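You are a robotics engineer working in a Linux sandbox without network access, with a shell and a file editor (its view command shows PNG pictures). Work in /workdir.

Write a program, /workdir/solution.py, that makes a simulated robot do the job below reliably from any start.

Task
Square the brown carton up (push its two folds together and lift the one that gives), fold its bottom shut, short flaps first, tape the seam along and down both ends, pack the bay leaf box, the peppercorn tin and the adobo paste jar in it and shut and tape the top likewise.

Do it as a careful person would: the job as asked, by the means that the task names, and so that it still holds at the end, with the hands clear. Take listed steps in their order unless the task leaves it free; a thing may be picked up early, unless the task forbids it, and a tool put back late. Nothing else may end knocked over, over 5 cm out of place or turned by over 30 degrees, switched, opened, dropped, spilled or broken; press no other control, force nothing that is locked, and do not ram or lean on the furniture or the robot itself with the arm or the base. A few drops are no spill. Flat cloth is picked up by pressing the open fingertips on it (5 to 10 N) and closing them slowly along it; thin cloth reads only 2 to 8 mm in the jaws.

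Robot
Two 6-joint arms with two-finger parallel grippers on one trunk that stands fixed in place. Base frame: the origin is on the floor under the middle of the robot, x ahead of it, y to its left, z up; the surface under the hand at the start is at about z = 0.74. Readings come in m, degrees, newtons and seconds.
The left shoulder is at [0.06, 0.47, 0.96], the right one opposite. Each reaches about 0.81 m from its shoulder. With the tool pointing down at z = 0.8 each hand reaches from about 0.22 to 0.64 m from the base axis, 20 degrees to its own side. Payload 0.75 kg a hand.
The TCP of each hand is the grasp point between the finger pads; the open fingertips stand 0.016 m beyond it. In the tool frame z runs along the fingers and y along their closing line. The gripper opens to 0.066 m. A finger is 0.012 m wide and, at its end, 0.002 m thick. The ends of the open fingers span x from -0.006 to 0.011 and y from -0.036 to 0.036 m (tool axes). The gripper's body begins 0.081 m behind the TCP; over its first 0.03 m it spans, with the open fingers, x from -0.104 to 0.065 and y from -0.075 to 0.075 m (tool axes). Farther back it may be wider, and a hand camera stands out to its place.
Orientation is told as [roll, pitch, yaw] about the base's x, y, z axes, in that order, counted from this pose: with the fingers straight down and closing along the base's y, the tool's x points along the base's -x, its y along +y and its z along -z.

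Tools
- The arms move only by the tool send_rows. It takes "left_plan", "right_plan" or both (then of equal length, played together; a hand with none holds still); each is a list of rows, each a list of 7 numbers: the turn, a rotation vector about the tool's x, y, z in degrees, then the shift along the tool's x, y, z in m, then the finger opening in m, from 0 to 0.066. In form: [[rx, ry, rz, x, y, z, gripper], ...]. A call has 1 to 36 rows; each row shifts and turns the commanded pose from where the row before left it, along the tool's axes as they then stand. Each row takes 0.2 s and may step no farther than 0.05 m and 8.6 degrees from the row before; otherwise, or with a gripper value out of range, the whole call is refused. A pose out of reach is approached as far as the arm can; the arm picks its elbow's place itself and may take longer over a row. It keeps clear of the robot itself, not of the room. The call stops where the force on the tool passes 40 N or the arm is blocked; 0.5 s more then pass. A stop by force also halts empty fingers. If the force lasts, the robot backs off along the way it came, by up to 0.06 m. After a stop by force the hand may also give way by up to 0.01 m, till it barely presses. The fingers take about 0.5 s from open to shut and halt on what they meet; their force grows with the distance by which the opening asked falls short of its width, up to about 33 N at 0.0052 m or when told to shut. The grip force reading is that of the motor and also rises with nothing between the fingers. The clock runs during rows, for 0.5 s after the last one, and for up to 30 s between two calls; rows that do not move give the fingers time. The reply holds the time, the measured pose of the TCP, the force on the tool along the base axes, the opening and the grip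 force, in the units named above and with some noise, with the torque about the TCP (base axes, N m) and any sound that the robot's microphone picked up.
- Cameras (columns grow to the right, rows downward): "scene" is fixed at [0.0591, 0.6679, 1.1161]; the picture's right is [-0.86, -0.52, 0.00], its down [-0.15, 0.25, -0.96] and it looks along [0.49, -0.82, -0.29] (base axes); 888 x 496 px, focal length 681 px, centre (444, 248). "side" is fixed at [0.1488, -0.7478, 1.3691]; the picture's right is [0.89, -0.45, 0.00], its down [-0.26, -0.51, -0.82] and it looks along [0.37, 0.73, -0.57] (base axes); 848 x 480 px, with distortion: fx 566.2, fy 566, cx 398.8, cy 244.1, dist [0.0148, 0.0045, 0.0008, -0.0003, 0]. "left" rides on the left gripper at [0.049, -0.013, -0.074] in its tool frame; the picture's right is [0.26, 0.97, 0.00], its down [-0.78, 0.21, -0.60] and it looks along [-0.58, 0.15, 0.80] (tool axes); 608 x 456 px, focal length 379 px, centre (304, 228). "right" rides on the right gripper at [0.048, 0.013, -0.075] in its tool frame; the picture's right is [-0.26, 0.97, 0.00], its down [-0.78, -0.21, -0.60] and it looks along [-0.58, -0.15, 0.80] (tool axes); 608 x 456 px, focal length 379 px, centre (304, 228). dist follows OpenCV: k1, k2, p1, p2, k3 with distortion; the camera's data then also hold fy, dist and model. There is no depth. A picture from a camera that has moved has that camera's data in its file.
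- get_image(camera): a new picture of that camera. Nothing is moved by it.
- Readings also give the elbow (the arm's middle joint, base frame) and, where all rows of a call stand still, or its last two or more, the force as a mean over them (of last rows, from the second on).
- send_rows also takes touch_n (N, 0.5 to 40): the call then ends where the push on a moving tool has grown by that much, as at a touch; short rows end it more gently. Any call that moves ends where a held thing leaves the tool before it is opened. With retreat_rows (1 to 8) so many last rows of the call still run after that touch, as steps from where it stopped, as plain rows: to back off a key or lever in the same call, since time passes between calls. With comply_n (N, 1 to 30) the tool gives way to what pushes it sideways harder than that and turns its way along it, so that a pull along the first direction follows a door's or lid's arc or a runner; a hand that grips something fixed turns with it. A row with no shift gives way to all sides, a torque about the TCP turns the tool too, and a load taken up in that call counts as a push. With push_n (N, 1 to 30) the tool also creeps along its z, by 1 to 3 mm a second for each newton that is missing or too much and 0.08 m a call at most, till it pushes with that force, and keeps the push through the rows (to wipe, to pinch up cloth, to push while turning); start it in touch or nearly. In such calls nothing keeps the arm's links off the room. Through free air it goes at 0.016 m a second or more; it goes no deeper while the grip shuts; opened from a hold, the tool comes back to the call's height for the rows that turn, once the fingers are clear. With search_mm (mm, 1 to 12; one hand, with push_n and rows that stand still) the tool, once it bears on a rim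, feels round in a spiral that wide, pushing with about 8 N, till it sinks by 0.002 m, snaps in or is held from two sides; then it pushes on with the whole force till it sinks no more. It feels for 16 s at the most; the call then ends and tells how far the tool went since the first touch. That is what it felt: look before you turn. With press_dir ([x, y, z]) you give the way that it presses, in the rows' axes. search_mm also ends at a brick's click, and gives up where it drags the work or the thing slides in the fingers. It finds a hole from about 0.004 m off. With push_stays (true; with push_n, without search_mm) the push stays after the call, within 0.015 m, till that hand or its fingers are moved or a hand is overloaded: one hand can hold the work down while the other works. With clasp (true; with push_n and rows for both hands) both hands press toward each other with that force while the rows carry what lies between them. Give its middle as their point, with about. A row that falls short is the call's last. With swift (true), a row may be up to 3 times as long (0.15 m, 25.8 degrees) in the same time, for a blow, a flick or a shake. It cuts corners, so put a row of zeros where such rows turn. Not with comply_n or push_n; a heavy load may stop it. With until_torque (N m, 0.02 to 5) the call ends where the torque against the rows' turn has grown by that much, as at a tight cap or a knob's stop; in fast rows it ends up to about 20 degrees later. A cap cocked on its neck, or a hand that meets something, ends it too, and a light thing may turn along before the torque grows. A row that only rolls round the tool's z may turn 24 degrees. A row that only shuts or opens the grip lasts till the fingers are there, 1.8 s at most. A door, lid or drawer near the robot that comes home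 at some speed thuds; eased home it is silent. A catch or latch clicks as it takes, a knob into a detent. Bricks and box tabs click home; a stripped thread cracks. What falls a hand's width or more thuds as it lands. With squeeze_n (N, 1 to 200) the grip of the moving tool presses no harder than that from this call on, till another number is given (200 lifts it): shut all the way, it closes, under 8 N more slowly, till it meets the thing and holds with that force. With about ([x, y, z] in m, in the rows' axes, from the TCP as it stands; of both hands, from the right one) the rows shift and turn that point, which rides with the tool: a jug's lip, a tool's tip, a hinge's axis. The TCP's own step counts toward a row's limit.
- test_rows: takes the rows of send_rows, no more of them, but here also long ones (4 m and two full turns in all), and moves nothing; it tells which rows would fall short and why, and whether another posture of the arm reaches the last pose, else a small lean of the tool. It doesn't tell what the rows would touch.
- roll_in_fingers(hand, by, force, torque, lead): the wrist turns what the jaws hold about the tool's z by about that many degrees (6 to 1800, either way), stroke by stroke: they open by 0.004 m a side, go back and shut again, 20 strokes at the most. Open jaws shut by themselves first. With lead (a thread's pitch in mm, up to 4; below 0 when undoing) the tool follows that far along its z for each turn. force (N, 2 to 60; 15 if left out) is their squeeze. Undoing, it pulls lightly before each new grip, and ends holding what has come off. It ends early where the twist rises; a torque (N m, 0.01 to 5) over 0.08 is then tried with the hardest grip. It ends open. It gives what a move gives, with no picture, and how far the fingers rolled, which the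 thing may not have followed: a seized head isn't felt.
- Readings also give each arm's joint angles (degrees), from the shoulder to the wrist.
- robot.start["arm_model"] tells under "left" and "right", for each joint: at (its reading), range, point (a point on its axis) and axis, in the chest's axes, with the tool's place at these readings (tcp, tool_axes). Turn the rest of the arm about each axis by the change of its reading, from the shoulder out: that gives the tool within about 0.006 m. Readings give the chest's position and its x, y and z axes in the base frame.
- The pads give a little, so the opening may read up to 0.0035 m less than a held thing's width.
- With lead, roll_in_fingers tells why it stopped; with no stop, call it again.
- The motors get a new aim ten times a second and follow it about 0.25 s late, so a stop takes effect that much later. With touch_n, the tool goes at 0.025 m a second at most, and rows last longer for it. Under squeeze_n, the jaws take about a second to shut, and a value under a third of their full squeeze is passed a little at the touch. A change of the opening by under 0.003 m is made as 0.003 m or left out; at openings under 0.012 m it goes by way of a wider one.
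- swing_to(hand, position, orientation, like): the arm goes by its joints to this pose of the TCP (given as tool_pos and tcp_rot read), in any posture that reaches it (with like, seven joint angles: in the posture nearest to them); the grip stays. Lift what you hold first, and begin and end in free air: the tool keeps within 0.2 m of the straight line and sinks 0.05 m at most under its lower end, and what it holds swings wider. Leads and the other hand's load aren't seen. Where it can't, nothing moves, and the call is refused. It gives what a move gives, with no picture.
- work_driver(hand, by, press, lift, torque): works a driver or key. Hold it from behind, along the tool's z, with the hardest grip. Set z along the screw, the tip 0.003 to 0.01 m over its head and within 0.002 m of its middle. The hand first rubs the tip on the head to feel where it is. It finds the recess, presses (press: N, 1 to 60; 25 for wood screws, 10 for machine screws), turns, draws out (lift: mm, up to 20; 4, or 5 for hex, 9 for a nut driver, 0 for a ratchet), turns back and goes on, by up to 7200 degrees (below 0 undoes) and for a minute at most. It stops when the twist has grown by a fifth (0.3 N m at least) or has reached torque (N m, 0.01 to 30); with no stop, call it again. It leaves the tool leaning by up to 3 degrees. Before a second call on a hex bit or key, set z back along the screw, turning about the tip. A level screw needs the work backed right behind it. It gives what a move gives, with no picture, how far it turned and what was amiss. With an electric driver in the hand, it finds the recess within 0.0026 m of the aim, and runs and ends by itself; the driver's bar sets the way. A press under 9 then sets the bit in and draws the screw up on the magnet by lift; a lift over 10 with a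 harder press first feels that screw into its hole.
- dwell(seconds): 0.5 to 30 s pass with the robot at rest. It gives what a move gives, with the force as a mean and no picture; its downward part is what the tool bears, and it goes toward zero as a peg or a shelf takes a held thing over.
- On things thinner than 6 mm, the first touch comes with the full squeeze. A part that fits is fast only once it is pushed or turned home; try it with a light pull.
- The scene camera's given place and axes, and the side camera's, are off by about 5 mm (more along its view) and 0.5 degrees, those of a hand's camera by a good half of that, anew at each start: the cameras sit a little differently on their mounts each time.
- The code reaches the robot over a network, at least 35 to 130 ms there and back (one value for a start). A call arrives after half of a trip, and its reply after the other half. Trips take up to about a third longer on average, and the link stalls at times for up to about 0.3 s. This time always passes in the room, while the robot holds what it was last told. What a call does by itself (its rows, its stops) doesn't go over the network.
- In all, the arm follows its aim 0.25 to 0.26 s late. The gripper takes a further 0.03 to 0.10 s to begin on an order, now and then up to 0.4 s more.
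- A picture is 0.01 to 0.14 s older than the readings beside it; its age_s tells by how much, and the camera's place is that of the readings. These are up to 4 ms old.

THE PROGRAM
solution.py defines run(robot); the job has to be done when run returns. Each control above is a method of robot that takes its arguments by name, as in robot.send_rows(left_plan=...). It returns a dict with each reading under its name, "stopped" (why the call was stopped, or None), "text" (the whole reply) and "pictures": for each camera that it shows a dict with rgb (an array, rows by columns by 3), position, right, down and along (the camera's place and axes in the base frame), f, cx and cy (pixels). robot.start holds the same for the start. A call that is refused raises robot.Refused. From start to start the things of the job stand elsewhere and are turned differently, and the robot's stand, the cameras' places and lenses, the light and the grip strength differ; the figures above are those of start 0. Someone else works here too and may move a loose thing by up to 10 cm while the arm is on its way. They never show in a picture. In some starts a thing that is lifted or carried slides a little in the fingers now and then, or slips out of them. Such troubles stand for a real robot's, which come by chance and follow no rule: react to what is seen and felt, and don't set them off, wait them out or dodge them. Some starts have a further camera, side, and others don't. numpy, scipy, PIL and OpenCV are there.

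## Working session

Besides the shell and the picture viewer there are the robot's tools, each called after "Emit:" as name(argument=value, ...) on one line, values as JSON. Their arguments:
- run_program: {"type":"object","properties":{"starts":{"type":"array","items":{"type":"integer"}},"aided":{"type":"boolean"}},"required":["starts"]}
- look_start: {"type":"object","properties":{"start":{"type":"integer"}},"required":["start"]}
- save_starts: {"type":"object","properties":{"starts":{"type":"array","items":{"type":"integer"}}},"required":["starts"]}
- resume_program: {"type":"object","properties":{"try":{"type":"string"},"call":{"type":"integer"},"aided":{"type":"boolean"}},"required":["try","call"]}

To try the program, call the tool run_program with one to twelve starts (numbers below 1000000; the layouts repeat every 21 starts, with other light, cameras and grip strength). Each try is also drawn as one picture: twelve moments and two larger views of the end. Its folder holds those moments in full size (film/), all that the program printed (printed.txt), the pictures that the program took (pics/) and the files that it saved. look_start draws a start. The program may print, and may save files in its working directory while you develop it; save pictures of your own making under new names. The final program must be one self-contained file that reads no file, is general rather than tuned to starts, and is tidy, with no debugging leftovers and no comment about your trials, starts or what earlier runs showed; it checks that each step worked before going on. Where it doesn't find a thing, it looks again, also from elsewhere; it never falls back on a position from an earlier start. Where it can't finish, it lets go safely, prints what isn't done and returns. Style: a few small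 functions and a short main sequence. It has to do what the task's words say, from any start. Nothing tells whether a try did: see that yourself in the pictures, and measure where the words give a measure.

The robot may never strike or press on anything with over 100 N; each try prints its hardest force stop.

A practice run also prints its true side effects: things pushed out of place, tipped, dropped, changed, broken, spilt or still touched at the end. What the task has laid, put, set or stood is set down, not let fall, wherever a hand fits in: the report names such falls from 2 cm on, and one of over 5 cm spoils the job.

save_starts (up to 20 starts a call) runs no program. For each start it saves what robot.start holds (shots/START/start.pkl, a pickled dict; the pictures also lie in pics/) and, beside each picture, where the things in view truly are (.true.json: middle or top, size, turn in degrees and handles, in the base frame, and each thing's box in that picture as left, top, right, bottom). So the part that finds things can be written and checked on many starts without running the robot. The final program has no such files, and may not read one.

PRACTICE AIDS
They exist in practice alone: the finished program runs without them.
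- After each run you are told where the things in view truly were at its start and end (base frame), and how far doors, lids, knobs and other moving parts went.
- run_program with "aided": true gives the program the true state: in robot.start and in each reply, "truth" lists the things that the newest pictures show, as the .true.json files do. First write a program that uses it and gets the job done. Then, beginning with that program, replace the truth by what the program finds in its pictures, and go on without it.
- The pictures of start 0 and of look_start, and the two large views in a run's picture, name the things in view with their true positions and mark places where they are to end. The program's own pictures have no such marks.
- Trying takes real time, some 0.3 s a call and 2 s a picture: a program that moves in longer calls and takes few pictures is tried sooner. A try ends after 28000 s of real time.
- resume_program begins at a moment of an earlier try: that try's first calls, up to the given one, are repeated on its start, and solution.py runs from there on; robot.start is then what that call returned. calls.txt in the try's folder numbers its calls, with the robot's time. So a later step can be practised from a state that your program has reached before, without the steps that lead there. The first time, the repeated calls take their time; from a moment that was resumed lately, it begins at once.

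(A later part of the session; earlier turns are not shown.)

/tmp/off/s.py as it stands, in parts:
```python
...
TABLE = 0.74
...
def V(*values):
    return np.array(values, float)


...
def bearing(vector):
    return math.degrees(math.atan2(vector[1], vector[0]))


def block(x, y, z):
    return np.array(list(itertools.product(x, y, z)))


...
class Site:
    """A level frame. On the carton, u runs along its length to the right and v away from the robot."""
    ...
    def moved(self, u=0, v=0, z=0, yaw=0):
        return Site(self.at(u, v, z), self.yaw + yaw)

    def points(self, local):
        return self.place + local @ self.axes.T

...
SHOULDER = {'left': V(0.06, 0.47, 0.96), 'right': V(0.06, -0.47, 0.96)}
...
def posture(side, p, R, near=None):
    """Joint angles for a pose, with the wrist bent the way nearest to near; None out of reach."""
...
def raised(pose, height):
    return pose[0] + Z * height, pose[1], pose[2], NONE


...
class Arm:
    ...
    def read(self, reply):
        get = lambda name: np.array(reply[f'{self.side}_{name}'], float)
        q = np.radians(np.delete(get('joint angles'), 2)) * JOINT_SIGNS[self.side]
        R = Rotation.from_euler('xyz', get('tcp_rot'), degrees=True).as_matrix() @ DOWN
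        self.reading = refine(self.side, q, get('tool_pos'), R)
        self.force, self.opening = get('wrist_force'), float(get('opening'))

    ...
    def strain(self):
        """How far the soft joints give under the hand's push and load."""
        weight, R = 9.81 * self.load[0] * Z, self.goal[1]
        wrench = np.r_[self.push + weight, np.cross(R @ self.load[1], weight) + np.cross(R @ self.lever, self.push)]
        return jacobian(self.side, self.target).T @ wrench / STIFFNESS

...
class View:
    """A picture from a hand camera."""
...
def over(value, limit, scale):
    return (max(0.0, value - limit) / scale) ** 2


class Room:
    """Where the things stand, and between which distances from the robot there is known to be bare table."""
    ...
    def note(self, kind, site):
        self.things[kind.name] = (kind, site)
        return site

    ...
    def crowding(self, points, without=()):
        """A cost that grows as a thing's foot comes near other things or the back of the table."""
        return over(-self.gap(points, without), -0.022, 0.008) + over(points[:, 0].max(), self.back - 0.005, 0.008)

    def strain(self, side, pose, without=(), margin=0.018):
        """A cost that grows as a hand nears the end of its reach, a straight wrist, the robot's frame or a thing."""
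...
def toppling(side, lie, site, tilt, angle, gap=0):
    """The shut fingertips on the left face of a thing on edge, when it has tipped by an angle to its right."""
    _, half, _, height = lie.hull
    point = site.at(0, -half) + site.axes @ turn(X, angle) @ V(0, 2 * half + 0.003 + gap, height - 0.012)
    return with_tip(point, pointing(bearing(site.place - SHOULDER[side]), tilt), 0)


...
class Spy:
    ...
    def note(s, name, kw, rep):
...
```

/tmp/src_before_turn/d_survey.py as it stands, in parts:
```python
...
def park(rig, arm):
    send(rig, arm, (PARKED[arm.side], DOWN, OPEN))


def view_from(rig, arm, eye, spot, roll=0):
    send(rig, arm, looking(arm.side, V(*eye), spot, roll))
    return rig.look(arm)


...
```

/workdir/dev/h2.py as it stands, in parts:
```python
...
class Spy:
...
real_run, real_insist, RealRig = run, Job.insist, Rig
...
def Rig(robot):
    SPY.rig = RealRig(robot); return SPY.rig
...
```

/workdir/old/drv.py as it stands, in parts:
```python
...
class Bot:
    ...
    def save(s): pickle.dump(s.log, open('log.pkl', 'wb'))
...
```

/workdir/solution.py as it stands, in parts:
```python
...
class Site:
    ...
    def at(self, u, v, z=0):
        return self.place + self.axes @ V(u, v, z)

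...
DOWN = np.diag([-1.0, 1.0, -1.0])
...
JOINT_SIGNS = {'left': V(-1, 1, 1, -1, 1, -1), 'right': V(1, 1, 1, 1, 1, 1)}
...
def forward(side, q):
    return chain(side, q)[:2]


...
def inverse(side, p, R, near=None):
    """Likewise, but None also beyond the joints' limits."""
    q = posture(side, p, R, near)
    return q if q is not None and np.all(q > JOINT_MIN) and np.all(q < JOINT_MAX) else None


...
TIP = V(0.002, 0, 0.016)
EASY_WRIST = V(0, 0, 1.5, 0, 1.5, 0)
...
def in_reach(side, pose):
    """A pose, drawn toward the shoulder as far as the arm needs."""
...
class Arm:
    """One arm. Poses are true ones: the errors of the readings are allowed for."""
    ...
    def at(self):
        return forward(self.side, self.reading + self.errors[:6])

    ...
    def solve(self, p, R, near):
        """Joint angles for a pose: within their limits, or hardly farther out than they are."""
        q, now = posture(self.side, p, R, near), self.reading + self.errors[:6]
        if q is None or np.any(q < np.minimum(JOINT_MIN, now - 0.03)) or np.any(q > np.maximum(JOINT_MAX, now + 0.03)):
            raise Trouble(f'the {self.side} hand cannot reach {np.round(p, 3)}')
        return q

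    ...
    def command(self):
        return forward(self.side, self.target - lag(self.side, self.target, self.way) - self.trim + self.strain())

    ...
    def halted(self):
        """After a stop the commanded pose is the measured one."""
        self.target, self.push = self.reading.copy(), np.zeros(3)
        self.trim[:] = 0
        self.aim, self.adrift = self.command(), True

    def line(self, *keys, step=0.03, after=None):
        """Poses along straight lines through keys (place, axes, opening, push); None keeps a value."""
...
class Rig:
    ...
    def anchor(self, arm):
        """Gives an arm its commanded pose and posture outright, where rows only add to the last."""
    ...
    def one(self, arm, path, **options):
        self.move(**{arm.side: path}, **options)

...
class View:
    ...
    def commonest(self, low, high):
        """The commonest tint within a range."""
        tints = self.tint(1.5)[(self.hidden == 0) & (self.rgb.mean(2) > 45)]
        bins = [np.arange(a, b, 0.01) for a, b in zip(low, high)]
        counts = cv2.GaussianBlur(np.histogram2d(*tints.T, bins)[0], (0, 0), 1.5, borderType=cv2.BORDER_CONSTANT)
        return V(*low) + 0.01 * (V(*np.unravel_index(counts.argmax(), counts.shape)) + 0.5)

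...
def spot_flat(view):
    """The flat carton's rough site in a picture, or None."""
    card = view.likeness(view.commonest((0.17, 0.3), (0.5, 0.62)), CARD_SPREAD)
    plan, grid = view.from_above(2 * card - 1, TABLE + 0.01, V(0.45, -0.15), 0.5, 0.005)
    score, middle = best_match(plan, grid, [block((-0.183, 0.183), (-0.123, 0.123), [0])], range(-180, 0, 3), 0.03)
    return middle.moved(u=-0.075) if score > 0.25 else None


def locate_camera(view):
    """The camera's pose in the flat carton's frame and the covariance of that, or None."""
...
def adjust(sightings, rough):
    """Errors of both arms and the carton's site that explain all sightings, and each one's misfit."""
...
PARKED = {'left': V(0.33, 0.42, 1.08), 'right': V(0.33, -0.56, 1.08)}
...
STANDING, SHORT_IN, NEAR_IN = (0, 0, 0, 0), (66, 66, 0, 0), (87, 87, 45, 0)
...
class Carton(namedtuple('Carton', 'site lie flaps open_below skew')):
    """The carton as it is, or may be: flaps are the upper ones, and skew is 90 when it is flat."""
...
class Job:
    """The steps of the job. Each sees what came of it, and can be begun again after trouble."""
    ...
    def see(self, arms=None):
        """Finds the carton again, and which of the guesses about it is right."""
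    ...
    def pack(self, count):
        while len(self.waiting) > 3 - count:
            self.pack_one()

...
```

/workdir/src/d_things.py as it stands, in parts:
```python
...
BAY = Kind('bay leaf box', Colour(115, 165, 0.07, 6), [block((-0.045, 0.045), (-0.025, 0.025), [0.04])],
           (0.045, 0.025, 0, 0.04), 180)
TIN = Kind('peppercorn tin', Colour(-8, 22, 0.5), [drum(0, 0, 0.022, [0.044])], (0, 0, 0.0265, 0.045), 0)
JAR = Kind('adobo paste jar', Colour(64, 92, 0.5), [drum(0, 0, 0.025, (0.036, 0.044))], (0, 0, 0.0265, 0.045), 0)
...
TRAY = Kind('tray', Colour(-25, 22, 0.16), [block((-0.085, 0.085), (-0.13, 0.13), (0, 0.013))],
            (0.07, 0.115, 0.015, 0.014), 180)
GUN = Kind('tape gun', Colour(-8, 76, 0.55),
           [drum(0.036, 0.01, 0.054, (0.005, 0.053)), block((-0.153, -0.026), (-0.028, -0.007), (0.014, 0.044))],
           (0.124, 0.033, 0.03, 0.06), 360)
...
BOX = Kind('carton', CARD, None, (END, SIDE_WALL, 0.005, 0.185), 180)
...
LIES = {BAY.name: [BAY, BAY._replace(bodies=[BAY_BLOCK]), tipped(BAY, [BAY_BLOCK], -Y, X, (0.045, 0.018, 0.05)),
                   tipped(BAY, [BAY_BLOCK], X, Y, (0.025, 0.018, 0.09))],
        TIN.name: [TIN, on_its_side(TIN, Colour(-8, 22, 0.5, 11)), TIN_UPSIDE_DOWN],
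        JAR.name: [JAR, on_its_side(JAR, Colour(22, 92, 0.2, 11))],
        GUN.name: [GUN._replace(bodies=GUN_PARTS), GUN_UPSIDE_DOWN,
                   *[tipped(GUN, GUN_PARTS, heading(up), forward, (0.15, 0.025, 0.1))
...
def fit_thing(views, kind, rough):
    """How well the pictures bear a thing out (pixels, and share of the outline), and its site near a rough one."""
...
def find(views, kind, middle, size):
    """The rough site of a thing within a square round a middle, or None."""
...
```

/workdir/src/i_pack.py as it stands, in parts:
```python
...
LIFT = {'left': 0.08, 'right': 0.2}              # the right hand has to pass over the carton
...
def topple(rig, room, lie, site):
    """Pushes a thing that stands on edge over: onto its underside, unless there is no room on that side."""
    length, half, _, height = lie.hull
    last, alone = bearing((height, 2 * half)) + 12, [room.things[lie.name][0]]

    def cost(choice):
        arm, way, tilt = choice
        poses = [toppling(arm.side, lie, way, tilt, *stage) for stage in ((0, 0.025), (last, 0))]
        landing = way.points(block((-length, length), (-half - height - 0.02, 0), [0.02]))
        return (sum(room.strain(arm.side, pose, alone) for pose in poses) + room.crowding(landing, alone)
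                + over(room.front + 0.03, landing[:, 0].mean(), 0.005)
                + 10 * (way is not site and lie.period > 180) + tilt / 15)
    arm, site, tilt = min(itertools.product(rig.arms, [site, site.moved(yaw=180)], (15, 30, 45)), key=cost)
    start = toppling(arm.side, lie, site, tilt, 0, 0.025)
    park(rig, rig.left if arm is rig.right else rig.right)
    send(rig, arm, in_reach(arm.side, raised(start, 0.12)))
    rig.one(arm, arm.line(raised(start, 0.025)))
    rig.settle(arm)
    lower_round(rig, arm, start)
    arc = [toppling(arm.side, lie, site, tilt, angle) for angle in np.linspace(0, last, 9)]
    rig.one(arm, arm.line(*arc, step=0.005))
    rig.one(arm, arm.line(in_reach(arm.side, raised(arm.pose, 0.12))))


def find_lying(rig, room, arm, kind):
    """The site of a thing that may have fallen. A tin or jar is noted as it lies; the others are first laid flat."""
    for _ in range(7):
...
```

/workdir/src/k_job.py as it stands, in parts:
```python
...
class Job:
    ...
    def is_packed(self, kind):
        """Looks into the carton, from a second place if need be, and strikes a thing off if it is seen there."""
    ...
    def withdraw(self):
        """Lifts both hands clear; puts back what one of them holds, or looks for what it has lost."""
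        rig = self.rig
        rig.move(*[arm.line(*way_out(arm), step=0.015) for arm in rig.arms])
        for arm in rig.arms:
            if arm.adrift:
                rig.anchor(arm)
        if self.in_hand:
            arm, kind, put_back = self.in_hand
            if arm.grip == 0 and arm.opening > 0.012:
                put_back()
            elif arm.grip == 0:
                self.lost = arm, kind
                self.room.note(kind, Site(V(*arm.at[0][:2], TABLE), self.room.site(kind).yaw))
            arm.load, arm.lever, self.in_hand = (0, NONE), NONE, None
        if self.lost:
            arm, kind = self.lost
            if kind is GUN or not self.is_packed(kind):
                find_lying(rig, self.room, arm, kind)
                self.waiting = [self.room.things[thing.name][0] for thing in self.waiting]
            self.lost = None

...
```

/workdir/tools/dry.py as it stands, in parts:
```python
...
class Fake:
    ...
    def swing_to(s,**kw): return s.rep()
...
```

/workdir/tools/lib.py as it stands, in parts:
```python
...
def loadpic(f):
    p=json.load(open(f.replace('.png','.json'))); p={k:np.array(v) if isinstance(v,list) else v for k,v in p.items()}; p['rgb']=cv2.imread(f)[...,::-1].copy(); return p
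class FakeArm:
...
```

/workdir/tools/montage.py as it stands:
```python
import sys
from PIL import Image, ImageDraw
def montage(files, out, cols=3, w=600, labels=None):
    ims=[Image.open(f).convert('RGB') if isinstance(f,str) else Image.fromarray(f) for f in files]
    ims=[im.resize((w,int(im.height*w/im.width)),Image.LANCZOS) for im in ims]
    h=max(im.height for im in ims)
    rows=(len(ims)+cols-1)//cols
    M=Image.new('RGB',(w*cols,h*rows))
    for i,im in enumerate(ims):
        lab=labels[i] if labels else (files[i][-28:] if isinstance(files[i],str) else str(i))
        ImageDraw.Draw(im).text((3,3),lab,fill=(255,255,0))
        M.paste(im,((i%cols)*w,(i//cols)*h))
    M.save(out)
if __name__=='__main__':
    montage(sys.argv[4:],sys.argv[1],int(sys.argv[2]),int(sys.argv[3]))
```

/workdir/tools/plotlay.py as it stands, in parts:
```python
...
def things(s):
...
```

```bash
cd /workdir; sed -n 1,205p src/k_job.py
```

```text
# ---------------------------------------------------------------- the job

class Job:
    """The steps of the job. Each sees what came of it, and can be begun again after trouble."""

    def __init__(self, rig):
        self.rig = rig
        self.guesses = []               # what the carton may be like, the likeliest first
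        self.in_hand = None             # the arm that holds something, what that is, and how to put it back
        self.lost = None                # the arm that has lost something, and what
        self.waiting = [BAY, TIN, JAR]
        self.flaws = []
        self.room = self.carton = self.views = self.landing = self.gun_home = None

    def survey(self):
        rig = self.rig
        flat, views = calibrate(rig)
        foot = flat.points(FLAT_RIM)[:, 0]
        room = self.room = Room(min(0.29, foot.min()), foot.max() + 0.02)
        if room.back < 0.57:
            behind = V(room.back, HOME.place[1], TABLE)
            view = view_from(rig, rig.right, behind + V(-0.17, 0, 0.42), behind)
            room.back = max(room.back, bare_depth(view, behind))
        say('    front %.3f back %.3f (%.3f)' % (room.front, room.back, foot.max() + 0.02))
        for arm, kind, side in ((rig.right, GUN, V(0.45, -0.57, TABLE)), (rig.left, TRAY, V(0.48, 0.15, TABLE))):
            room.note(kind, look_for(rig, arm, kind, find(views, kind, side, 0.3) or Site(side, 0)))
        tray = room.site(TRAY)
        for kind in self.waiting:
            room.note(kind, look_for(rig, rig.left, kind, find(views, kind, tray.place, 0.15) or tray))
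        park(rig, rig.left)
        self.gun_home, self.carton = room.site(GUN), Carton(flat, 'lying', STANDING, True, 88)

    def make_room(self):
        """Chooses where to work, and moves the gun aside if it is in the way there."""
        room = self.room
        squaring = squaring_site(room, self.carton.site, [GUN])
        inverted = closing_site(room, self.carton.but(lie='inverted'), [GUN])
        upright = closing_site(room, self.carton.but(lie='upright'), [GUN, *self.waiting])
        self.landing = {'inverted': landing_site(room, UPEND, inverted, 0), 'lying': lying_site(room),
                        'upright': landing_site(room, STAND_UP, upright, 0.07)}
        clasps = [(squaring, UPEND, False), (self.landing['inverted'], UPEND, True),
                  (self.landing['lying'], STAND_UP, False), (self.landing['upright'], STAND_UP, True)]
        handy = Site(np.minimum(self.gun_home.place, V(0.49, 0, TABLE)), self.gun_home.yaw)
        room.parking = parking_site(room, handy, squaring, clasps)
        if not parking_site(room, room.site(GUN), squaring, clasps[:2]).near(room.site(GUN), 0.012, 5):
            self.fetch_gun()
            self.lay_gun(room.parking)

    def fetch_gun(self):
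        gun = find_lying(self.rig, self.room, self.rig.right, GUN)
        self.in_hand = self.rig.right, GUN, lambda: self.lay_gun(self.room.parking)
        take_gun(self.rig, gun)
        if cosd(gun.yaw - self.room.parking.yaw) < 0.7:
            bring_round(self.rig, raised(pivoting(self.room.parking, 44), 0.07))

    def lay_gun(self, site):
        lay_gun_down(self.rig, self.room.note(GUN, site))
        self.in_hand = None

    def return_gun(self):
        for _ in range(3):
            if find_lying(self.rig, self.room, self.rig.right, GUN).near(self.gun_home, 0.025, 15):
                return
            self.fetch_gun()
            self.lay_gun(self.gun_home)
        raise Trouble('the tape gun is not in its place')

    def see(self, arms=None):
        """Finds the carton again, and which of the guesses about it is right."""
        for _ in range(3):
            self.views = carton_views(self.rig, arms or self.rig.arms, self.guesses[0])
            fits = sorted((fit_carton(self.views, guess) for guess in self.guesses), key=lambda fit: -fit[0])
            if {SHUT, AJAR} <= {guess.flaps for guess in self.guesses}:
                is_shut = slot_width(self.views[-1], fits[0][2].rim) < 0.005
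                say('      slot %.0f' % (1000 * slot_width(self.views[-1], fits[0][2].rim)))
                fits = [fit for fit in fits if (fit[2].flaps == SHUT) == is_shut]
            _, share, best = fits[0]
            self.carton = best.but(site=best.site.facing(np.mean([guess.site.yaw for guess in self.guesses])))
            told(BOX, self.carton.site, '')
            if share > 0.4 and self.carton.site.near(self.guesses[0].site, 0.05, 360):
                self.guesses = [self.carton]
                return self.carton
            self.guesses = [guess.but(site=Site(self.carton.site.place, guess.site.yaw)) for guess in self.guesses]
        raise Trouble('the carton is not seen as it should be')

    def expect(self, **changes):
        """Notes what a move should make of the carton, beside what it was before."""
        self.guesses = [self.carton.but(**changes), self.carton]

    def carry(self, choose):
        """Carries the carton to the site that is chosen for it, unless it may stay where it is."""
        for _ in range(3):
            before, goal = self.carton, choose()
            if before.site.near(goal, 0.012, 5):
                return
            self.expect(site=goal)
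            tumble(self.rig, before.site, goal, shifting(self.room, before, goal))
            self.see()
        raise Trouble('the carton could not be moved to its place')

    def place_flat(self):
        for tries in range(8):
            flat = look_for(self.rig, self.rig.right, FLAT, self.carton.site.moved(u=0.075)).moved(u=-0.075)
            self.carton = self.carton.but(site=flat, skew=90)
            goal = squaring_site(self.room, flat)
            if flat.near(goal, 0.006 + 0.002 * tries, 2 + 0.5 * tries):
                return
            degrees = goal.yaw - flat.yaw
            stop = swivelling_site(self.room, flat, goal) if abs(degrees) > 2 else goal
            if abs(degrees) > 2 and flat.near(stop, 0.025, 1):
                self.expect(site=swivelled(flat, degrees))
                swivel(self.rig, flat, degrees)
            else:
                self.expect(site=Site(stop.place, flat.yaw))
                slide(self.rig, flat, stop.place)
            self.carton = self.guesses[0]
        raise Trouble('the flat carton could not be moved to its place')

    def square_up(self):
        for _ in range(3):
            if self.carton.lie != 'lying' or self.carton.skew < 5:
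                return
            if self.carton.skew > 80:
                self.place_flat()
            self.guesses = [self.carton.but(skew=skew) for skew in (0, 40, 85)]
            square(self.rig, self.carton.site, min(84, 90 - self.carton.skew))
            self.see()
        raise Trouble('the carton does not stay square')

    def upend(self):
        self.square_up()
        self.turn_over(UPEND)

    def turn_over(self, how):
        before = self.carton
        if before.lie == how.before:
            self.expect(site=self.landing[how.after], lie=how.after, flaps=STANDING, open_below=how is UPEND,
                        skew=before.skew * (how is UPEND))
            tumble(self.rig, before.site, self.landing[how.after], how)
            self.see()
        if self.carton.lie != how.after:
            raise Trouble('the carton did not turn over')

    def shut(self):
        """Folds the upper flaps, and leaves the left hand holding the long ones down."""
        rig = self.rig
        self.carry(lambda: closing_site(self.room, self.carton, [GUN, BOX], self.carton.site))
        fold_short = fold_short_together if self.carton.open_below else fold_short_in_turn
        for before, after, fold in ((STANDING, SHORT_IN, fold_short), (SHORT_IN, NEAR_IN, fold_near_flap)):
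            if self.carton.flaps == before:
                self.expect(flaps=after)
                fold(rig, self.carton.rim)
                if self.see().flaps != after:
                    raise Trouble('a flap did not stay folded')
        before = self.carton
        if before.flaps == SHUT:
            return take_hold(rig, before.rim)
        self.guesses = [before.but(flaps=flaps) for flaps in (SHUT, AJAR, NEAR_IN)]
        fold_long_flaps(rig, before.rim, 30 * (before.flaps == AJAR))
        if self.see([rig.right]).flaps != SHUT:
            raise Trouble('the long flaps are not shut')

    def tape_end(self, last=False):
        """Shuts the carton, and tapes the right half of its seam and the end wall below that."""
        rig = self.rig
        for _ in range(3):
            self.shut()
            rim = self.carton.rim
            self.guesses = [self.carton, self.carton.but(flaps=AJAR)]
            self.fetch_gun()
            tape_half(rig, rim)
            let_go(rig, rim)
            self.lay_gun(self.gun_home if last else self.room.parking)
            if self.see().flaps != SHUT:
                raise Trouble('the tape does not hold the flaps')
            if is_taped(rig, self.carton.rim):
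                return
        self.flaws.append('the tape has a gap')

    def turn_round(self):
        """Turns the carton end for end, in three stages."""
        last = closing_site(self.room, self.carton, [GUN, BOX]).moved(yaw=-180)
        for yaw in (-130, -220, last.yaw):
            before = self.carton
            if before.site.yaw > yaw + 12:
                goal = last if yaw == last.yaw else turning_site(self.room, before, yaw)
                self.expect(site=goal)
                steer(self.rig, before.rim, led_to(before, goal))
                if self.see().site.yaw > goal.yaw + 12:
                    raise Trouble('the carton did not turn round')
        self.carton = self.carton.but(site=self.carton.site.moved(yaw=180))
        self.guesses = [self.carton]

    def next_to_pack(self):
        """The first thing that can be packed with ease, or else the easiest, and its route."""
        routes = []
        for kind in self.waiting:
            routes.append((*route(self.room, kind), kind))
            say('    route', kind.name, '%.1f' % routes[-1][0], routes[-1][1], routes[-1][2] and (routes[-1][2][0].place[:2], routes[-1][2][1]))
            if routes[-1][0] < 9:
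                break
        cost, grasp, relay, kind = min(routes, key=lambda choice: choice[0])
        if cost > 200:
```

```bash
cd /workdir; cat > /tmp/t.py <<'E'
exec(open('/workdir/tools/lib.py').read())
room=Room(0.29,0.6)
room.note(BOX,Site(V(0.426,-0.204,TABLE),-98)); room.note(TRAY,Site(V(0.433,0.153,TABLE),0)); room.note(TIN,Site(V(0.433,0.15,TABLE),0)); room.note(JAR,Site(V(0.511,0.134,TABLE),0))
lie=LIES[BAY.name][3]
for f in ['547','549']:
    p=loadpic(f'/workdir/runs/109_start564/pics/{f}_right.png'); print(p['position'])
import itertools
views=[]
for f in ['547','549']:
    p=loadpic(f'/workdir/runs/109_start564/pics/{f}_right.png'); a=FakeArm('right',p,np.zeros(12)); a.grey=np.zeros(2); v=View(a,p); views.append(v)
    print(np.degrees(a.reading).round())
for l in LIES[BAY.name]:
    r=find(views,l,V(0.31,0.0,TABLE),0.2)
    if r: px,sh,s=fit_thing(views,l,r); print(l.hull,l.period,px,sh,s.place,s.yaw)
E
python3 /tmp/t.py; python3 -c "
from PIL import Image
a=Image.open('runs/109_start564/film/11_934s.png');b=Image.open('runs/109_start564/pics/549_right.png');print(a.size)
im=Image.new('RGB',(a.size[0]+608,max(a.size[1],456)));im.paste(a,(0,0));im.paste(b,(a.size[0],0));im.save('/tmp/a.png')"
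```

```text
[ 0.3465 -0.0648  1.1077]
[ 0.2326 -0.0057  1.1093]
[ 66.  27.  63. -23.  85. -89.]
[ 83.  36.  54. -43.  98. -73.]
(0.045, 0.025, 0, 0.04) 180 1085.0 0.28688524590163933 [0.359  0.0272 0.74  ] -188.90556706286287
(0.045, 0.025, 0, 0.04) 180 -2.0 0.208 [0.3569 0.0275 0.74  ] -177.04305355672625
(0.045, 0.018, 0, 0.05) 180 1211.0 0.3884297520661157 [0.3607 0.0296 0.74  ] -187.71785761286864
(0.025, 0.018, 0, 0.09) 180 2495.0 0.32038834951456313 [0.344 0.024 0.74 ] -185.88564172182356
(640, 400)
```

View /tmp/a.png

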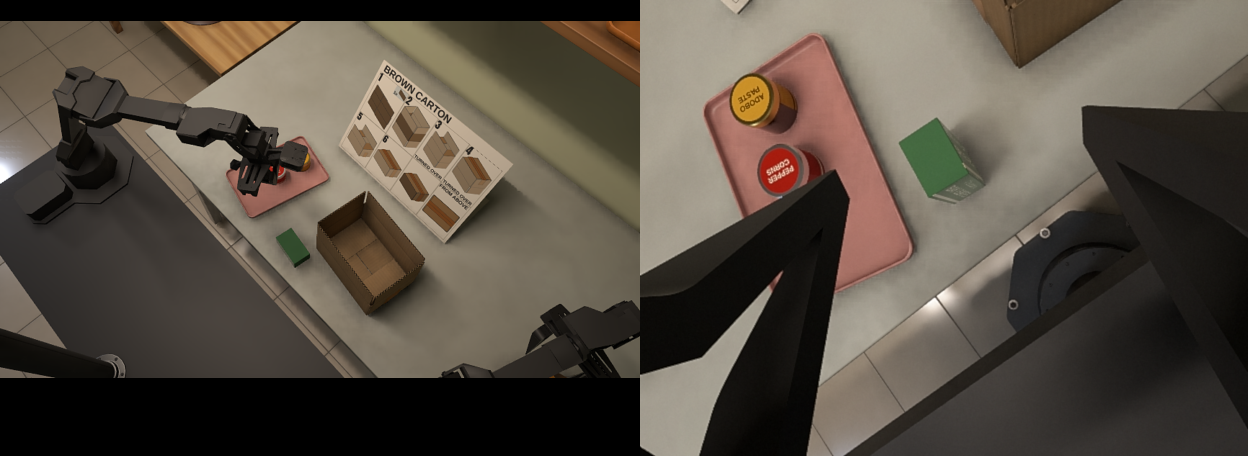

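```bash
cd /workdir; cat > /tmp/t.py <<'E'
exec(open('/workdir/tools/lib.py').read())
import itertools
lie=LIES[BAY.name][3]
def plan(site0, lift=0.12):
    room=Room(0.29,0.6)
    room.note(BOX,Site(V(0.426,-0.204,TABLE),-98)); room.note(TRAY,Site(V(0.433,0.153,TABLE),90)); room.note(TIN,Site(V(0.433,0.15,TABLE),0)); room.note(JAR,Site(V(0.511,0.134,TABLE),0)); room.note(BAY,site0)
    site=site0
    length, half, _, height = lie.hull
    last, alone = bearing((height, 2 * half)) + 12, [room.things[lie.name][0]]
    def cost(choice):
        side, way, tilt = choice
        poses = [toppling(side, lie, way, tilt, *stage) for stage in ((0, 0.025), (last, 0))]
        landing = way.points(block((-length, length), (-half - height - 0.02, 0), [0.02]))
        return (sum(room.strain(side, pose, alone) for pose in poses) + room.crowding(landing, alone)
                + over(room.front + 0.03, landing[:, 0].mean(), 0.005)
                + 10 * (way is not site and lie.period > 180) + tilt / 15)
    ch=sorted(itertools.product(SHOULDER,[site,site.moved(yaw=180)],(15,30,45)),key=cost)
    for c in ch[:3]:
        side,way,tilt=c; print(side,way.yaw,tilt,round(cost(c),1))
        pose=toppling(side,lie,way,tilt,last)
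        print('   ',[np.degrees(posture(side,*raised(pose,h)[:2])).round().astype(int).tolist() for h in (0,0.06,0.12,0.2) if posture(side,*raised(pose,h)[:2]) is not None])
plan(Site(V(0.32,0.02,TABLE),0))
plan(Site(V(0.32,0.02,TABLE),-8))
E
python3 /tmp/t.py; python3 - <<'E'
import json,glob
print(sorted(glob.glob('/workdir/runs/109_start564/pics/*left*.json'))[-2:])
E
grep -rh "cannot swing\|found no way" runs/*/printed.txt runs/*/log.txt 2>/dev/null | cut -c1-150 | sort | uniq -c | sort -rn | head; grep -l "cannot swing" runs/*/printed.txt runs/*/log.txt
```

```text
left 0.0 15 3.2
    [[-62, 35, 81, 1, 48, -2], [-62, 31, 77, 1, 57, -2], [-62, 28, 70, 0, 67, -2], [-62, 28, 55, 0, 82, -2]]
left 0.0 30 4.9
    [[-62, 29, 98, 2, 23, -4], [-62, 23, 94, 2, 33, -3], [-62, 19, 89, 1, 42, -3], [-62, 16, 78, 1, 57, -2]]
left 180.0 15 5.0
    [[-58, 27, 96, -1, 42, 2], [-58, 22, 92, -1, 51, 2], [-58, 18, 86, -1, 61, 2], [-58, 16, 73, -1, 76, 2]]
left -8.0 15 4.2
    [[-62, 35, 82, 1, 48, -3], [-62, 30, 78, 1, 57, -2], [-62, 28, 71, 1, 67, -2], [-62, 27, 56, 1, 82, -2]]
left 172.0 15 5.0
    [[-58, 27, 95, -1, 42, 3], [-58, 22, 91, -1, 51, 3], [-58, 18, 85, -1, 61, 3], [-58, 17, 72, -1, 76, 2]]
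left -8.0 30 5.6
    [[-62, 29, 98, 3, 23, -5], [-62, 23, 95, 2, 32, -4], [-62, 18, 89, 2, 42, -3], [-62, 15, 78, 1, 56, -3]]
['/workdir/runs/109_start564/pics/515_left.json', '/workdir/runs/109_start564/pics/517_left.json']
      6 Setback: the left arm cannot swing: it found no way there; nothing moved
      5 TROUBLE the right arm cannot swing: it found no way there; nothing moved @ ['place_flat', 'swivel', 'travel', 'anchor']
      4 TROUBLE the right arm cannot swing: it found no way there; nothing moved @ ['withdraw', 'anchor']
      3 <run_path>.Trouble: the right arm cannot swing: it found no way there; nothing moved
      3     raise Trouble(f'the {arm.side} arm cannot swing: {refusal}') from None
      2 TROUBLE the right arm cannot swing: it found no way there; nothing moved @ ['square_up', 'place_flat', 'swivel', 'travel', 'anchor']
      2 Refused: it found no way there; nothing moved
      1 TROUBLE the right arm cannot swing: it found no way there; nothing moved @ ['withdraw', 'look_for', 'view_from', 'send', 'travel', 'anchor']
      1 TROUBLE the right arm cannot swing: it found no way there; nothing moved
      1 Stopped, as the left arm cannot swing: it found no way there; nothing moved. Not done: packing thing 1 of 3; packing thing 2 of 3; packing thing 3 of 
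runs/109_start564/printed.txt
runs/069_start322/log.txt
runs/070_start341/log.txt
runs/070_start343/log.txt
runs/070_start348/log.txt
runs/070_start352/log.txt
runs/070_start353/log.txt
runs/073_start403/log.txt
```

```bash
cd /workdir; grep -h "out of reach" runs/09*/log.txt runs/07*/log.txt | sed 's/call [0-9]* //' | cut -c1-260 | sed 's/[0-9.]\+/N/g' | sort | uniq -c | sort -rn | head -8
cat > dev/p1.py <<'E'
def run(robot):
    s = robot.start; print(s['text'])
    arm = Arm('left', s); print(np.degrees(arm.reading).round(1), forward('left', arm.reading)[0])
    def swing(tag, p, R, like):
        kw = {} if like is None else dict(like=np.insert(np.degrees(like * JOINT_SIGNS['left']), 2, 0).tolist())
        try:
            r = robot.swing_to(hand='left', position=p.tolist(), orientation=Rotation.from_matrix(R @ DOWN).as_euler('xyz', degrees=True).tolist(), **kw)
            arm.read(r); print(tag, 'OK', r['left_tool_pos'], r['left_joint angles'], r['stopped']); return True
        except robot.Refused as e: print(tag, 'refused', e)
    arm.halted(); p, R = arm.command()
    swing('same', p, R, arm.target) or swing('nolike', p, R, None) or swing('up2', p + 0.02 * Z, R, arm.target) or swing('up5', p + 0.05 * Z, R, arm.target) or swing('park', PARKED['left'], DOWN, posture('left', PARKED['left'], DOWN, EASY_WRIST))
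E
cat src/[a-x]_*.py dev/p1.py > solution.py; python3 -c "import ast;ast.parse(open('solution.py').read())"
```

```text
     91     right hand out of reach, approached as far as the arm can: row N (row N: the arm would meet the robot's body; short by N m and N degrees)
     24     left hand out of reach, approached as far as the arm can: row N (row N: the arm can't take that pose from this posture; short by N m and N degrees)
     13     left hand out of reach, approached as far as the arm can: row N (row N: the arm would meet the robot's body; short by N m and N degrees)
      7     right hand out of reach, approached as far as the arm can: row N (row N: the arm is stretched; short by N m and N degrees)
      2     right hand out of reach, approached as far as the arm can: row N (row N: joint N at its end (N is at the shoulder); short by N m and N degrees)
      2     left hand out of reach, approached as far as the arm can: row N (row N: the arm is stretched; short by N m and N degrees)
      1     right hand out of reach, approached as far as the arm can: row N (row N: the arm would meet the other arm; short by N m and N degrees)
      1     left hand out of reach, approached as far as the arm can: row N (row N: joint N, N at its end (N is at the shoulder); short by N m and N degrees)
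```

Emit:
resume_program(try="109_start564", call=506)

```text
start 564: the program ran to its end; ended at 899 s after 5 calls; force stops 0; side effects: none; picture: runs/110_start564/film.png
truly, at the start (base frame, m): brown carton middle [0.445, -0.097, 0.742], turned -80.0 degrees; bay leaf box middle [0.356, 0.173, 0.762], turned 80.0 degrees; brown carton inside top [0.401, -0.105, 0.818], turned -80.0 degrees; peppercorn tin middle [0.433, 0.153, 0.764], turned 76.0 degrees; adobo paste jar middle [0.511, 0.134, 0.764], turned 76.0 degrees; brown carton left bottom flap middle [0.355, -0.078, 0.748], turned to 0.0 degrees (shut 90.0, open 0.0); brown carton front bottom flap middle [0.357, -0.113, 0.742], turned to 0.0 degrees (shut 90.0, open 0.0); pink tray middle [0.433, 0.153, 0.747], turned 76.0 degrees; brown carton left wall middle [0.438, -0.063, 0.748], turned to 2.0 degrees (shut 90.0, open 0.0); brown carton back bottom flap middle [0.384, -0.26, 0.751], turned to 0.0 degrees (shut 90.0, open 0.0); brown carton back wall middle [0.472, -0.245, 0.751], turned to 178.0 degrees (shut 90.0, open 0.0); brown carton left top flap middle [0.522, -0.047, 0.748], turned to 0.0 degrees (shut 90.0, open 0.0); brown carton front top flap middle [0.532, -0.081, 0.742], turned to 0.0 degrees (shut 90.0, open 0.0); brown carton back top flap middle [0.559, -0.229, 0.751], turned to 0.0 degrees (shut 90.0, open 0.0)
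truly, at the end (base frame, m): brown carton middle [0.35, -0.193, 0.792], turned 82.0 degrees; bay leaf box middle [0.316, -0.043, 0.758], turned 81.0 degrees; brown carton inside top [0.426, -0.204, 0.748], turned 82.0 degrees; peppercorn tin middle [0.433, 0.153, 0.764], turned 76.0 degrees; adobo paste jar middle [0.511, 0.134, 0.764], turned 76.0 degrees; brown carton right top flap middle [0.442, -0.093, 0.877], turned to -0.0 degrees (shut 90.0, open 0.0); brown carton front top flap middle [0.351, -0.194, 0.881], turned to 0.9 degrees (shut 90.0, open 0.0); brown carton back top flap middle [0.502, -0.215, 0.881], turned to 0.6 degrees (shut 90.0, open 0.0); brown carton left top flap middle [0.41, -0.314, 0.877], turned to 1.0 degrees (shut 90.0, open 0.0); brown carton right wall middle [0.442, -0.094, 0.792], turned to 89.7 degrees (shut 90.0, open 0.0); brown carton back wall middle [0.502, -0.215, 0.792], turned to 90.3 degrees (shut 90.0, open 0.0); brown carton right bottom flap middle [0.437, -0.131, 0.746], turned to 89.9 degrees (shut 90.0, open 0.0); brown carton front bottom flap middle [0.388, -0.199, 0.742], turned to 90.2 degrees (shut 90.0, open 0.0); brown carton left wall middle [0.41, -0.315, 0.792], turned to 89.7 degrees (shut 90.0, open 0.0); brown carton back bottom flap middle [0.464, -0.209, 0.742], turned to 90.2 degrees (shut 90.0, open 0.0); brown carton left bottom flap middle [0.415, -0.277, 0.746], turned to 89.9 degrees (shut 90.0, open 0.0)
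truly, parts that move: brown carton left bottom flap turns from 90 (shut) to 0 (open) degrees: 0 at the start, 0 to 119.9 on the way, 89.9 at the end; brown carton front bottom flap turns from 90 (shut) to 0 (open) degrees: 0 at the start, 0 to 90.3 on the way, 90.2 at the end; brown carton left wall turns from 90 (shut) to 0 (open) degrees: 2 at the start, 2 to 135 on the way, 89.7 at the end; brown carton back bottom flap turns from 90 (shut) to 0 (open) degrees: 0 at the start, 0 to 90.3 on the way, 90.2 at the end; brown carton back wall turns from 90 (shut) to 0 (open) degrees: 178 at the start, 45 to 178 on the way, 90.3 at the end; brown carton left top flap turns from 90 (shut) to 0 (open) degrees: 0 at the start, 0 to 1 on the way, 1 at the end; brown carton front top flap turns from 90 (shut) to 0 (open) degrees: 0 at the start, -1.5 to 7.6 on the way, 0.9 at the end; brown carton back top flap turns from 90 (shut) to 0 (open) degrees: 0 at the start, -0.5 to 4.4 on the way, 0.6 at the end
t: 896.7
left_tool_pos: [0.3269, 0.0007, 1.0107]
left_tcp_rot: [5.1, -16.1, -61.4]
left_wrist_force: [1.1, -1.4, -5.7]
left_moment: [-0.24, -0.15, 0.02]
left_opening: 0.0
left_gripper_force: 23.6
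left_joint angles: [62.4, 26.0, 0.0, 64.4, -5.6, 73.8, 2.4]
left_elbow: [0.1461, 0.3063, 1.2041]
left hand out of reach, approached as far as the arm can: row 6 (row 6: the arm would meet the other arm; short by 0.011 m and 0.0 degrees)
right_tool_pos: [0.3918, -0.1249, 1.0493]
right_tcp_rot: [-8.8, 19.6, 132.1]
right_wrist_force: [-3.6, -7.3, -5.9]
right_moment: [0.19, -0.16, 0.11]
right_opening: 0.066
right_gripper_force: 0.0
right_joint angles: [54.7, 20.0, 0.0, 67.4, -21.0, 88.0, -79.1]
right_elbow: [0.152, -0.3411, 1.2221]
left joints allow a turn about the tool's z of: [170.0, -170.0]
right joints allow a turn about the tool's z of: [250.0, -90.0]
chest position: [-0.0001, -0.0002, 0.96]
chest axes: [[1.0, 0.0, 0.0], [0.0, 1.0, 0.0], [0.0, 0.0, 1.0]]
[-62.4  25.8  64.6   5.6  73.7  -2.5] [3.26901095e-01 6.97701753e-04 1.01070123e+00]
same refused it found no way there; nothing moved
nolike refused it found no way there; nothing moved
up2 refused it found no way there; nothing moved
up5 refused it found no way there; nothing moved
park OK [0.3326, 0.4195, 1.0748] [10.7, -14.8, 0.0, 103.0, -0.2, 92.8, 10.3] None
```

```bash
cd /workdir; cp old/final_v3.py solution.py; diff -rq src old/src_v3; python3 - <<'E'
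def sub(f, a, b):
    s = open(f).read(); assert s.count(a) == 1, (f, a); open(f, 'w').write(s.replace(a, b))
sub('src/i_pack.py', """    rig.one(arm, arm.line(in_reach(arm.side, raised(arm.pose, 0.12))))


def find_lying""", """    rig.one(arm, arm.line(in_reach(arm.side, raised(arm.pose, 0.12))))
    park(rig, arm)


def find_lying""")
sub('src/d_survey.py', """def view_from(rig""", '''def regain(rig, arm):
    """Anchors an arm where it is; if it is hemmed in there and high enough to swing, then in its parking place."""
    try:
        rig.anchor(arm)
    except Trouble:
        if arm.at[0][2] < 0.98:
            raise
        arm.target = arm.solve(PARKED[arm.side], DOWN, EASY_WRIST) - arm.errors[:6]
        rig.anchor(arm)


def view_from(rig''')
sub('src/k_job.py', """            if arm.adrift:
                rig.anchor(arm)""", """            if arm.adrift:
                regain(rig, arm)""")
sub('src/k_job.py', "if kind is GUN or not self.is_packed(kind):", "if kind is GUN or arm is rig.left or not self.is_packed(kind):")
E
diff -r old/src_v3 src; sed -n 30,55p src/d_survey.py; sed -n 44,62p src/c_see.py; sed -n 153,160p src/d_things.py; ls runs/109_start564/pics/*.png | head -24 | xargs -n1 basename | tr '\n' ' '
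```

```text
diff -r old/src_v3/d_survey.py src/d_survey.py
16a17,27
> def regain(rig, arm):
>     """Anchors an arm where it is; if it is hemmed in there and high enough to swing, then in its parking place."""
>     try:
>         rig.anchor(arm)
>     except Trouble:
>         if arm.at[0][2] < 0.98:
>             raise
>         arm.target = arm.solve(PARKED[arm.side], DOWN, EASY_WRIST) - arm.errors[:6]
>         rig.anchor(arm)
> 
> 
diff -r old/src_v3/i_pack.py src/i_pack.py
216a217
>     park(rig, arm)
diff -r old/src_v3/k_job.py src/k_job.py
262c262
<                 rig.anchor(arm)
---
>                 regain(rig, arm)
273c273
<             if kind is GUN or not self.is_packed(kind):
---
>             if kind is GUN or arm is rig.left or not self.is_packed(kind):
    return rig.look(arm)


def calibrate(rig):
    """Finds the flat carton, and from several views of it the errors of both arms. Returns its site and the views."""
    park(rig, rig.left)
    for y in (-0.24, -0.05, -0.42, -0.24):
        rough = spot_flat(view_from(rig, rig.right, (0.3, y, 1.17), V(0.42, y, TABLE), 90))
        if not rough:
            continue
        views = []
        for arm in (rig.right, rig.left):
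            own = [view_from(rig, arm, eye, rough.at(0.07, 0), roll) for eye, roll in CALIBRATION_VIEWS[arm.side]]
            arm.grey = np.median([view.commonest((-0.12, -0.05), (0.2, 0.3)) for view in own], axis=0)
            views += own
            park(rig, arm)
        sightings = [(view, found) for view in views if (found := locate_camera(view))]
        errors, flat, misfits = adjust(sightings, rough)
        say('    misfits', misfits.round(1), errors)
        if (misfits < 10).sum() >= 7:
            for arm in rig.arms:
                arm.errors = errors[arm.side]
            return flat, views
    raise Trouble('the flat carton was not found')
class View:
    """A picture from a hand camera."""

    def __init__(self, arm, picture):
        self.arm = arm
        self.focal, self.centre = picture['f'], V(picture['cx'], picture['cy']) - 0.5
        place, axes = mount(arm.side)
        R = np.column_stack([picture['right'], picture['down'], picture['along']]) @ axes.T
        self.q = refine(arm.side, arm.reading, picture['position'] - R @ place, R)
        self.rgb = cv2.GaussianBlur(picture['rgb'].astype(np.float32), (0, 0), 0.7)
        self.hidden = np.ones(self.rgb.shape[:2], np.float32)
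        self.hidden[3:-3, 3:-3] = 0
        for corners in finger_points(arm.opening):
            hull = cv2.convexHull(self.pixels(corners, (place, axes)).astype(np.int32))
            cv2.fillConvexPoly(self.hidden, hull, 1)
            cv2.polylines(self.hidden, [hull], True, 1, 34)

    @property
    def pose(self):
def carton_views(rig, arms, carton):
    """Pictures of the carton from above its left and its right end."""
    eyes = {rig.left: V(-0.09, 0.2, 0.36), rig.right: V(-0.05, -0.22, 0.36)}
    spot = carton.site.at(0, 0, MIDDLE[carton.lie] + 0.02)
    rig.travel(*[arm in arms and looking(arm.side, spot + eyes[arm], spot, bearing(-eyes[arm])) for arm in rig.arms])
    return [rig.look(arm) for arm in arms]


000_left.png 000_right.png 000_scene.png 000_side.png 004_right.png 006_right.png 009_right.png 011_right.png 014_right.png 016_right.png 020_left.png 023_left.png 026_left.png 028_left.png 031_left.png 035_right.png 037_right.png 039_left.png 042_left.png 044_left.png 047_left.png 049_left.png 051_left.png 054_left.png 
```

```bash
cd /workdir; for d in runs/110_* runs/109_* runs/108_* runs/107_* runs/106_*; do echo "$d first $(stat -c %y $(ls -tr $d/pics/* | head -1) | cut -c12-19) sol $(stat -c %y $d/solution.py | cut -c12-19) film $(stat -c %y $d/film.png | cut -c12-19) dir $(stat -c %w $d | cut -c12-19)"; done; nproc; uptime; md5sum solution.py
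```

```text
runs/110_start564 first  sol 22:05:10 film 00:00:00 dir 22:05:10
runs/109_start548 first 00:00:00 sol 21:14:00 film 00:00:00 dir 21:14:00
runs/109_start549 first 00:00:00 sol 21:14:03 film 00:00:00 dir 21:14:03
runs/109_start550 first 00:00:00 sol 21:13:32 film 00:00:00 dir 21:13:32
runs/109_start552 first 00:00:00 sol 21:13:33 film 00:00:00 dir 21:13:33
runs/109_start553 first 00:00:00 sol 21:13:33 film 00:00:00 dir 21:13:33
runs/109_start554 first 00:00:00 sol 21:14:24 film 00:00:00 dir 21:14:24
runs/109_start555 first 00:00:00 sol 21:13:33 film 00:00:00 dir 21:13:33
runs/109_start557 first 00:00:00 sol 21:14:28 film 00:00:00 dir 21:14:28
runs/109_start559 first 00:00:00 sol 21:14:04 film 00:00:00 dir 21:14:04
runs/109_start561 first 00:00:00 sol 21:14:03 film 00:00:00 dir 21:14:03
runs/109_start564 first 00:00:00 sol 21:14:26 film 00:00:00 dir 21:14:26
runs/109_start572 first 00:00:00 sol 21:14:23 film 00:00:00 dir 21:14:23
runs/108_start522 first 00:00:00 sol 21:06:29 film 00:00:00 dir 21:06:29
runs/107_start522 first 00:00:00 sol 20:56:55 film 00:00:00 dir 20:56:55
runs/106_start522 first 00:00:00 sol 20:46:37 film 00:00:00 dir 20:46:37
2
 22:53:58 up 15:55,  0 users,  load average: 0.00, 0.00, 0.00
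ce032bea3cf627c2f143a9d4f325cfde  solution.pyls: cannot access 'runs/110_start564/pics/*': No such file or directory
stat: missing operand
Try 'stat --help' for more information.
```

```bash
cd /workdir; python3 - <<'E'
f='src/i_pack.py'; s=open(f).read(); a="raised(arm.pose, 0.12))))\n    park(rig, arm)"; assert s.count(a)==1
open(f,'w').write(s.replace(a,"raised(arm.pose, LIFT['right']))))\n    park(rig, arm)"))
E
cat > /tmp/t.py <<'E'
exec(open('/workdir/tools/lib.py').read())
D='/workdir/runs/109_start564/pics/'
arms={}
def view(n,side):
    p=loadpic(f'{D}{n}_{side}.png'); a=FakeArm(side,p,np.zeros(12)); a.grey=np.zeros(2); return View(a,p)
rough=spot_flat(view('004','right')); views=[]; out={}
for side,ns in (('right','006 009 011 014 016'),('left','020 023 026 028 031')):
    own=[view(n,side) for n in ns.split()]; g=np.median([v.commonest((-0.12,-0.05),(0.2,0.3)) for v in own],axis=0); out[side]=[g.tolist()]
    for v in own: v.arm.grey=g
    views+=own
errors,flat,misfits=adjust([(v,f) for v in views if (f:=locate_camera(v))],rough); print(misfits.round(1),flat.place,flat.yaw)
for s in out: out[s].append(errors[s].tolist())
open('/tmp/cal.txt','w').write('CAL = '+repr(out)+'\n')
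# lowest fingertip over the carton's region on the way to the parking place, and reach of the higher lift
low=[];bad=0;n=0
for side,lie,x,y,yaw,tilt in itertools.product(SHOULDER,LIES[BAY.name][2:],(0.31,0.38,0.45),(-0.02,0.08,0.18),(0,90,180,270),(15,30,45)):
    pose=toppling(side,lie,Site(V(x,y,TABLE),yaw),tilt,bearing((lie.hull[3],2*lie.hull[1]))+12)
    if Room(0.29,0.6).strain(side,pose)>4 or inverse(side,*in_reach(side,raised(pose,0.12))[:2]) is None: continue
    n+=1; q=inverse(side,*in_reach(side,raised(pose,0.2))[:2])
    if q is None: bad+=1; continue
    e=posture(side,PARKED[side],DOWN,EASY_WRIST); low.append(min((lambda p,R:(p+R@TIP)[2])(*forward(side,q+(e-q)*t)) for t in np.linspace(0,1,15)))
print(n,bad,min(low))
E
python3 /tmp/t.py
cat > dev/p2.py <<'E'
def run(robot):
    global SPY
    SPY = Spy(robot); rig = Rig(SPY); job = SPY.job = Job(rig); real_move = RealRig.move
    def move(self, *a, **k):
        if time.time() > END_AT: raise SystemError('time is up')
        return real_move(self, *a, **k)
    RealRig.move = move
    for arm in rig.arms:
        arm.grey, arm.errors = map(np.array, CAL[arm.side]); arm.halted()
    rig.left.grip = 0
    room = job.room = Room(0.29, 0.6); box = Site(V(0.426, -0.204, TABLE), -98)
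    job.carton = Carton(box, 'upright', STANDING, False, 0); job.guesses = [job.carton]; room.note(BOX, box)
    for kind, x, y, yaw in ((TRAY, 0.433, 0.153, 76), (BAY, 0.32, 0.02, -8), (TIN, 0.433, 0.153, 0), (JAR, 0.511, 0.134, 0)): room.note(kind, Site(V(x, y, TABLE), yaw))
    try:
        real_insist(job, job.withdraw); print('regained', SPY.n, rig.left.at[0], rig.right.at[0], [a.adrift for a in rig.arms])
        topple(rig, room, LIES[BAY.name][3], room.site(BAY)); print('tipping motion done', SPY.n, rig.left.at[0], rig.right.at[0])
        job.lost = rig.right, BAY
        real_insist(job, job.withdraw); print('found', SPY.n, room.site(BAY).place, room.site(BAY).yaw)
        job.see(); real_insist(job, lambda: job.pack(1)); print('packed', SPY.n, [k.name for k in job.waiting], job.flaws)
    except Exception: print('FAILED', traceback.format_exc()[-900:])
E
{ cat src/[a-z]_*.py dev/h2.py /tmp/cal.txt dev/p2.py; echo "STOP = ''; END_AT = $(date -u -d '23:30' +%s)"; } > solution.py; python3 -c "import ast;ast.parse(open('solution.py').read())"; python3 tools/clean.py /workdir/old/final_v4.py; diff old/final_v3.py old/final_v4.py
```

```text
[ 1.8  7.2 10.6  7.4  5.1  5.1  2.   3.1  6.8  2.5] [ 0.4464 -0.0961  0.74  ] -79.50556377852571
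256 0 0.9944183162170779
2254 lines; 0 over 120
750a751,761
> def regain(rig, arm):
>     """Anchors an arm where it is; if it is hemmed in there and high enough to swing, then in its parking place."""
>     try:
>         rig.anchor(arm)
>     except Trouble:
>         if arm.at[0][2] < 0.98:
>             raise
>         arm.target = arm.solve(PARKED[arm.side], DOWN, EASY_WRIST) - arm.errors[:6]
>         rig.anchor(arm)
> 
> 
1897c1908,1909
<     rig.one(arm, arm.line(in_reach(arm.side, raised(arm.pose, 0.12))))
---
>     rig.one(arm, arm.line(in_reach(arm.side, raised(arm.pose, LIFT['right']))))
>     park(rig, arm)
2173c2185
<                 rig.anchor(arm)
---
>                 regain(rig, arm)
2184c2196
<             if kind is GUN or not self.is_packed(kind):
---
>             if kind is GUN or arm is rig.left or not self.is_packed(kind):
```

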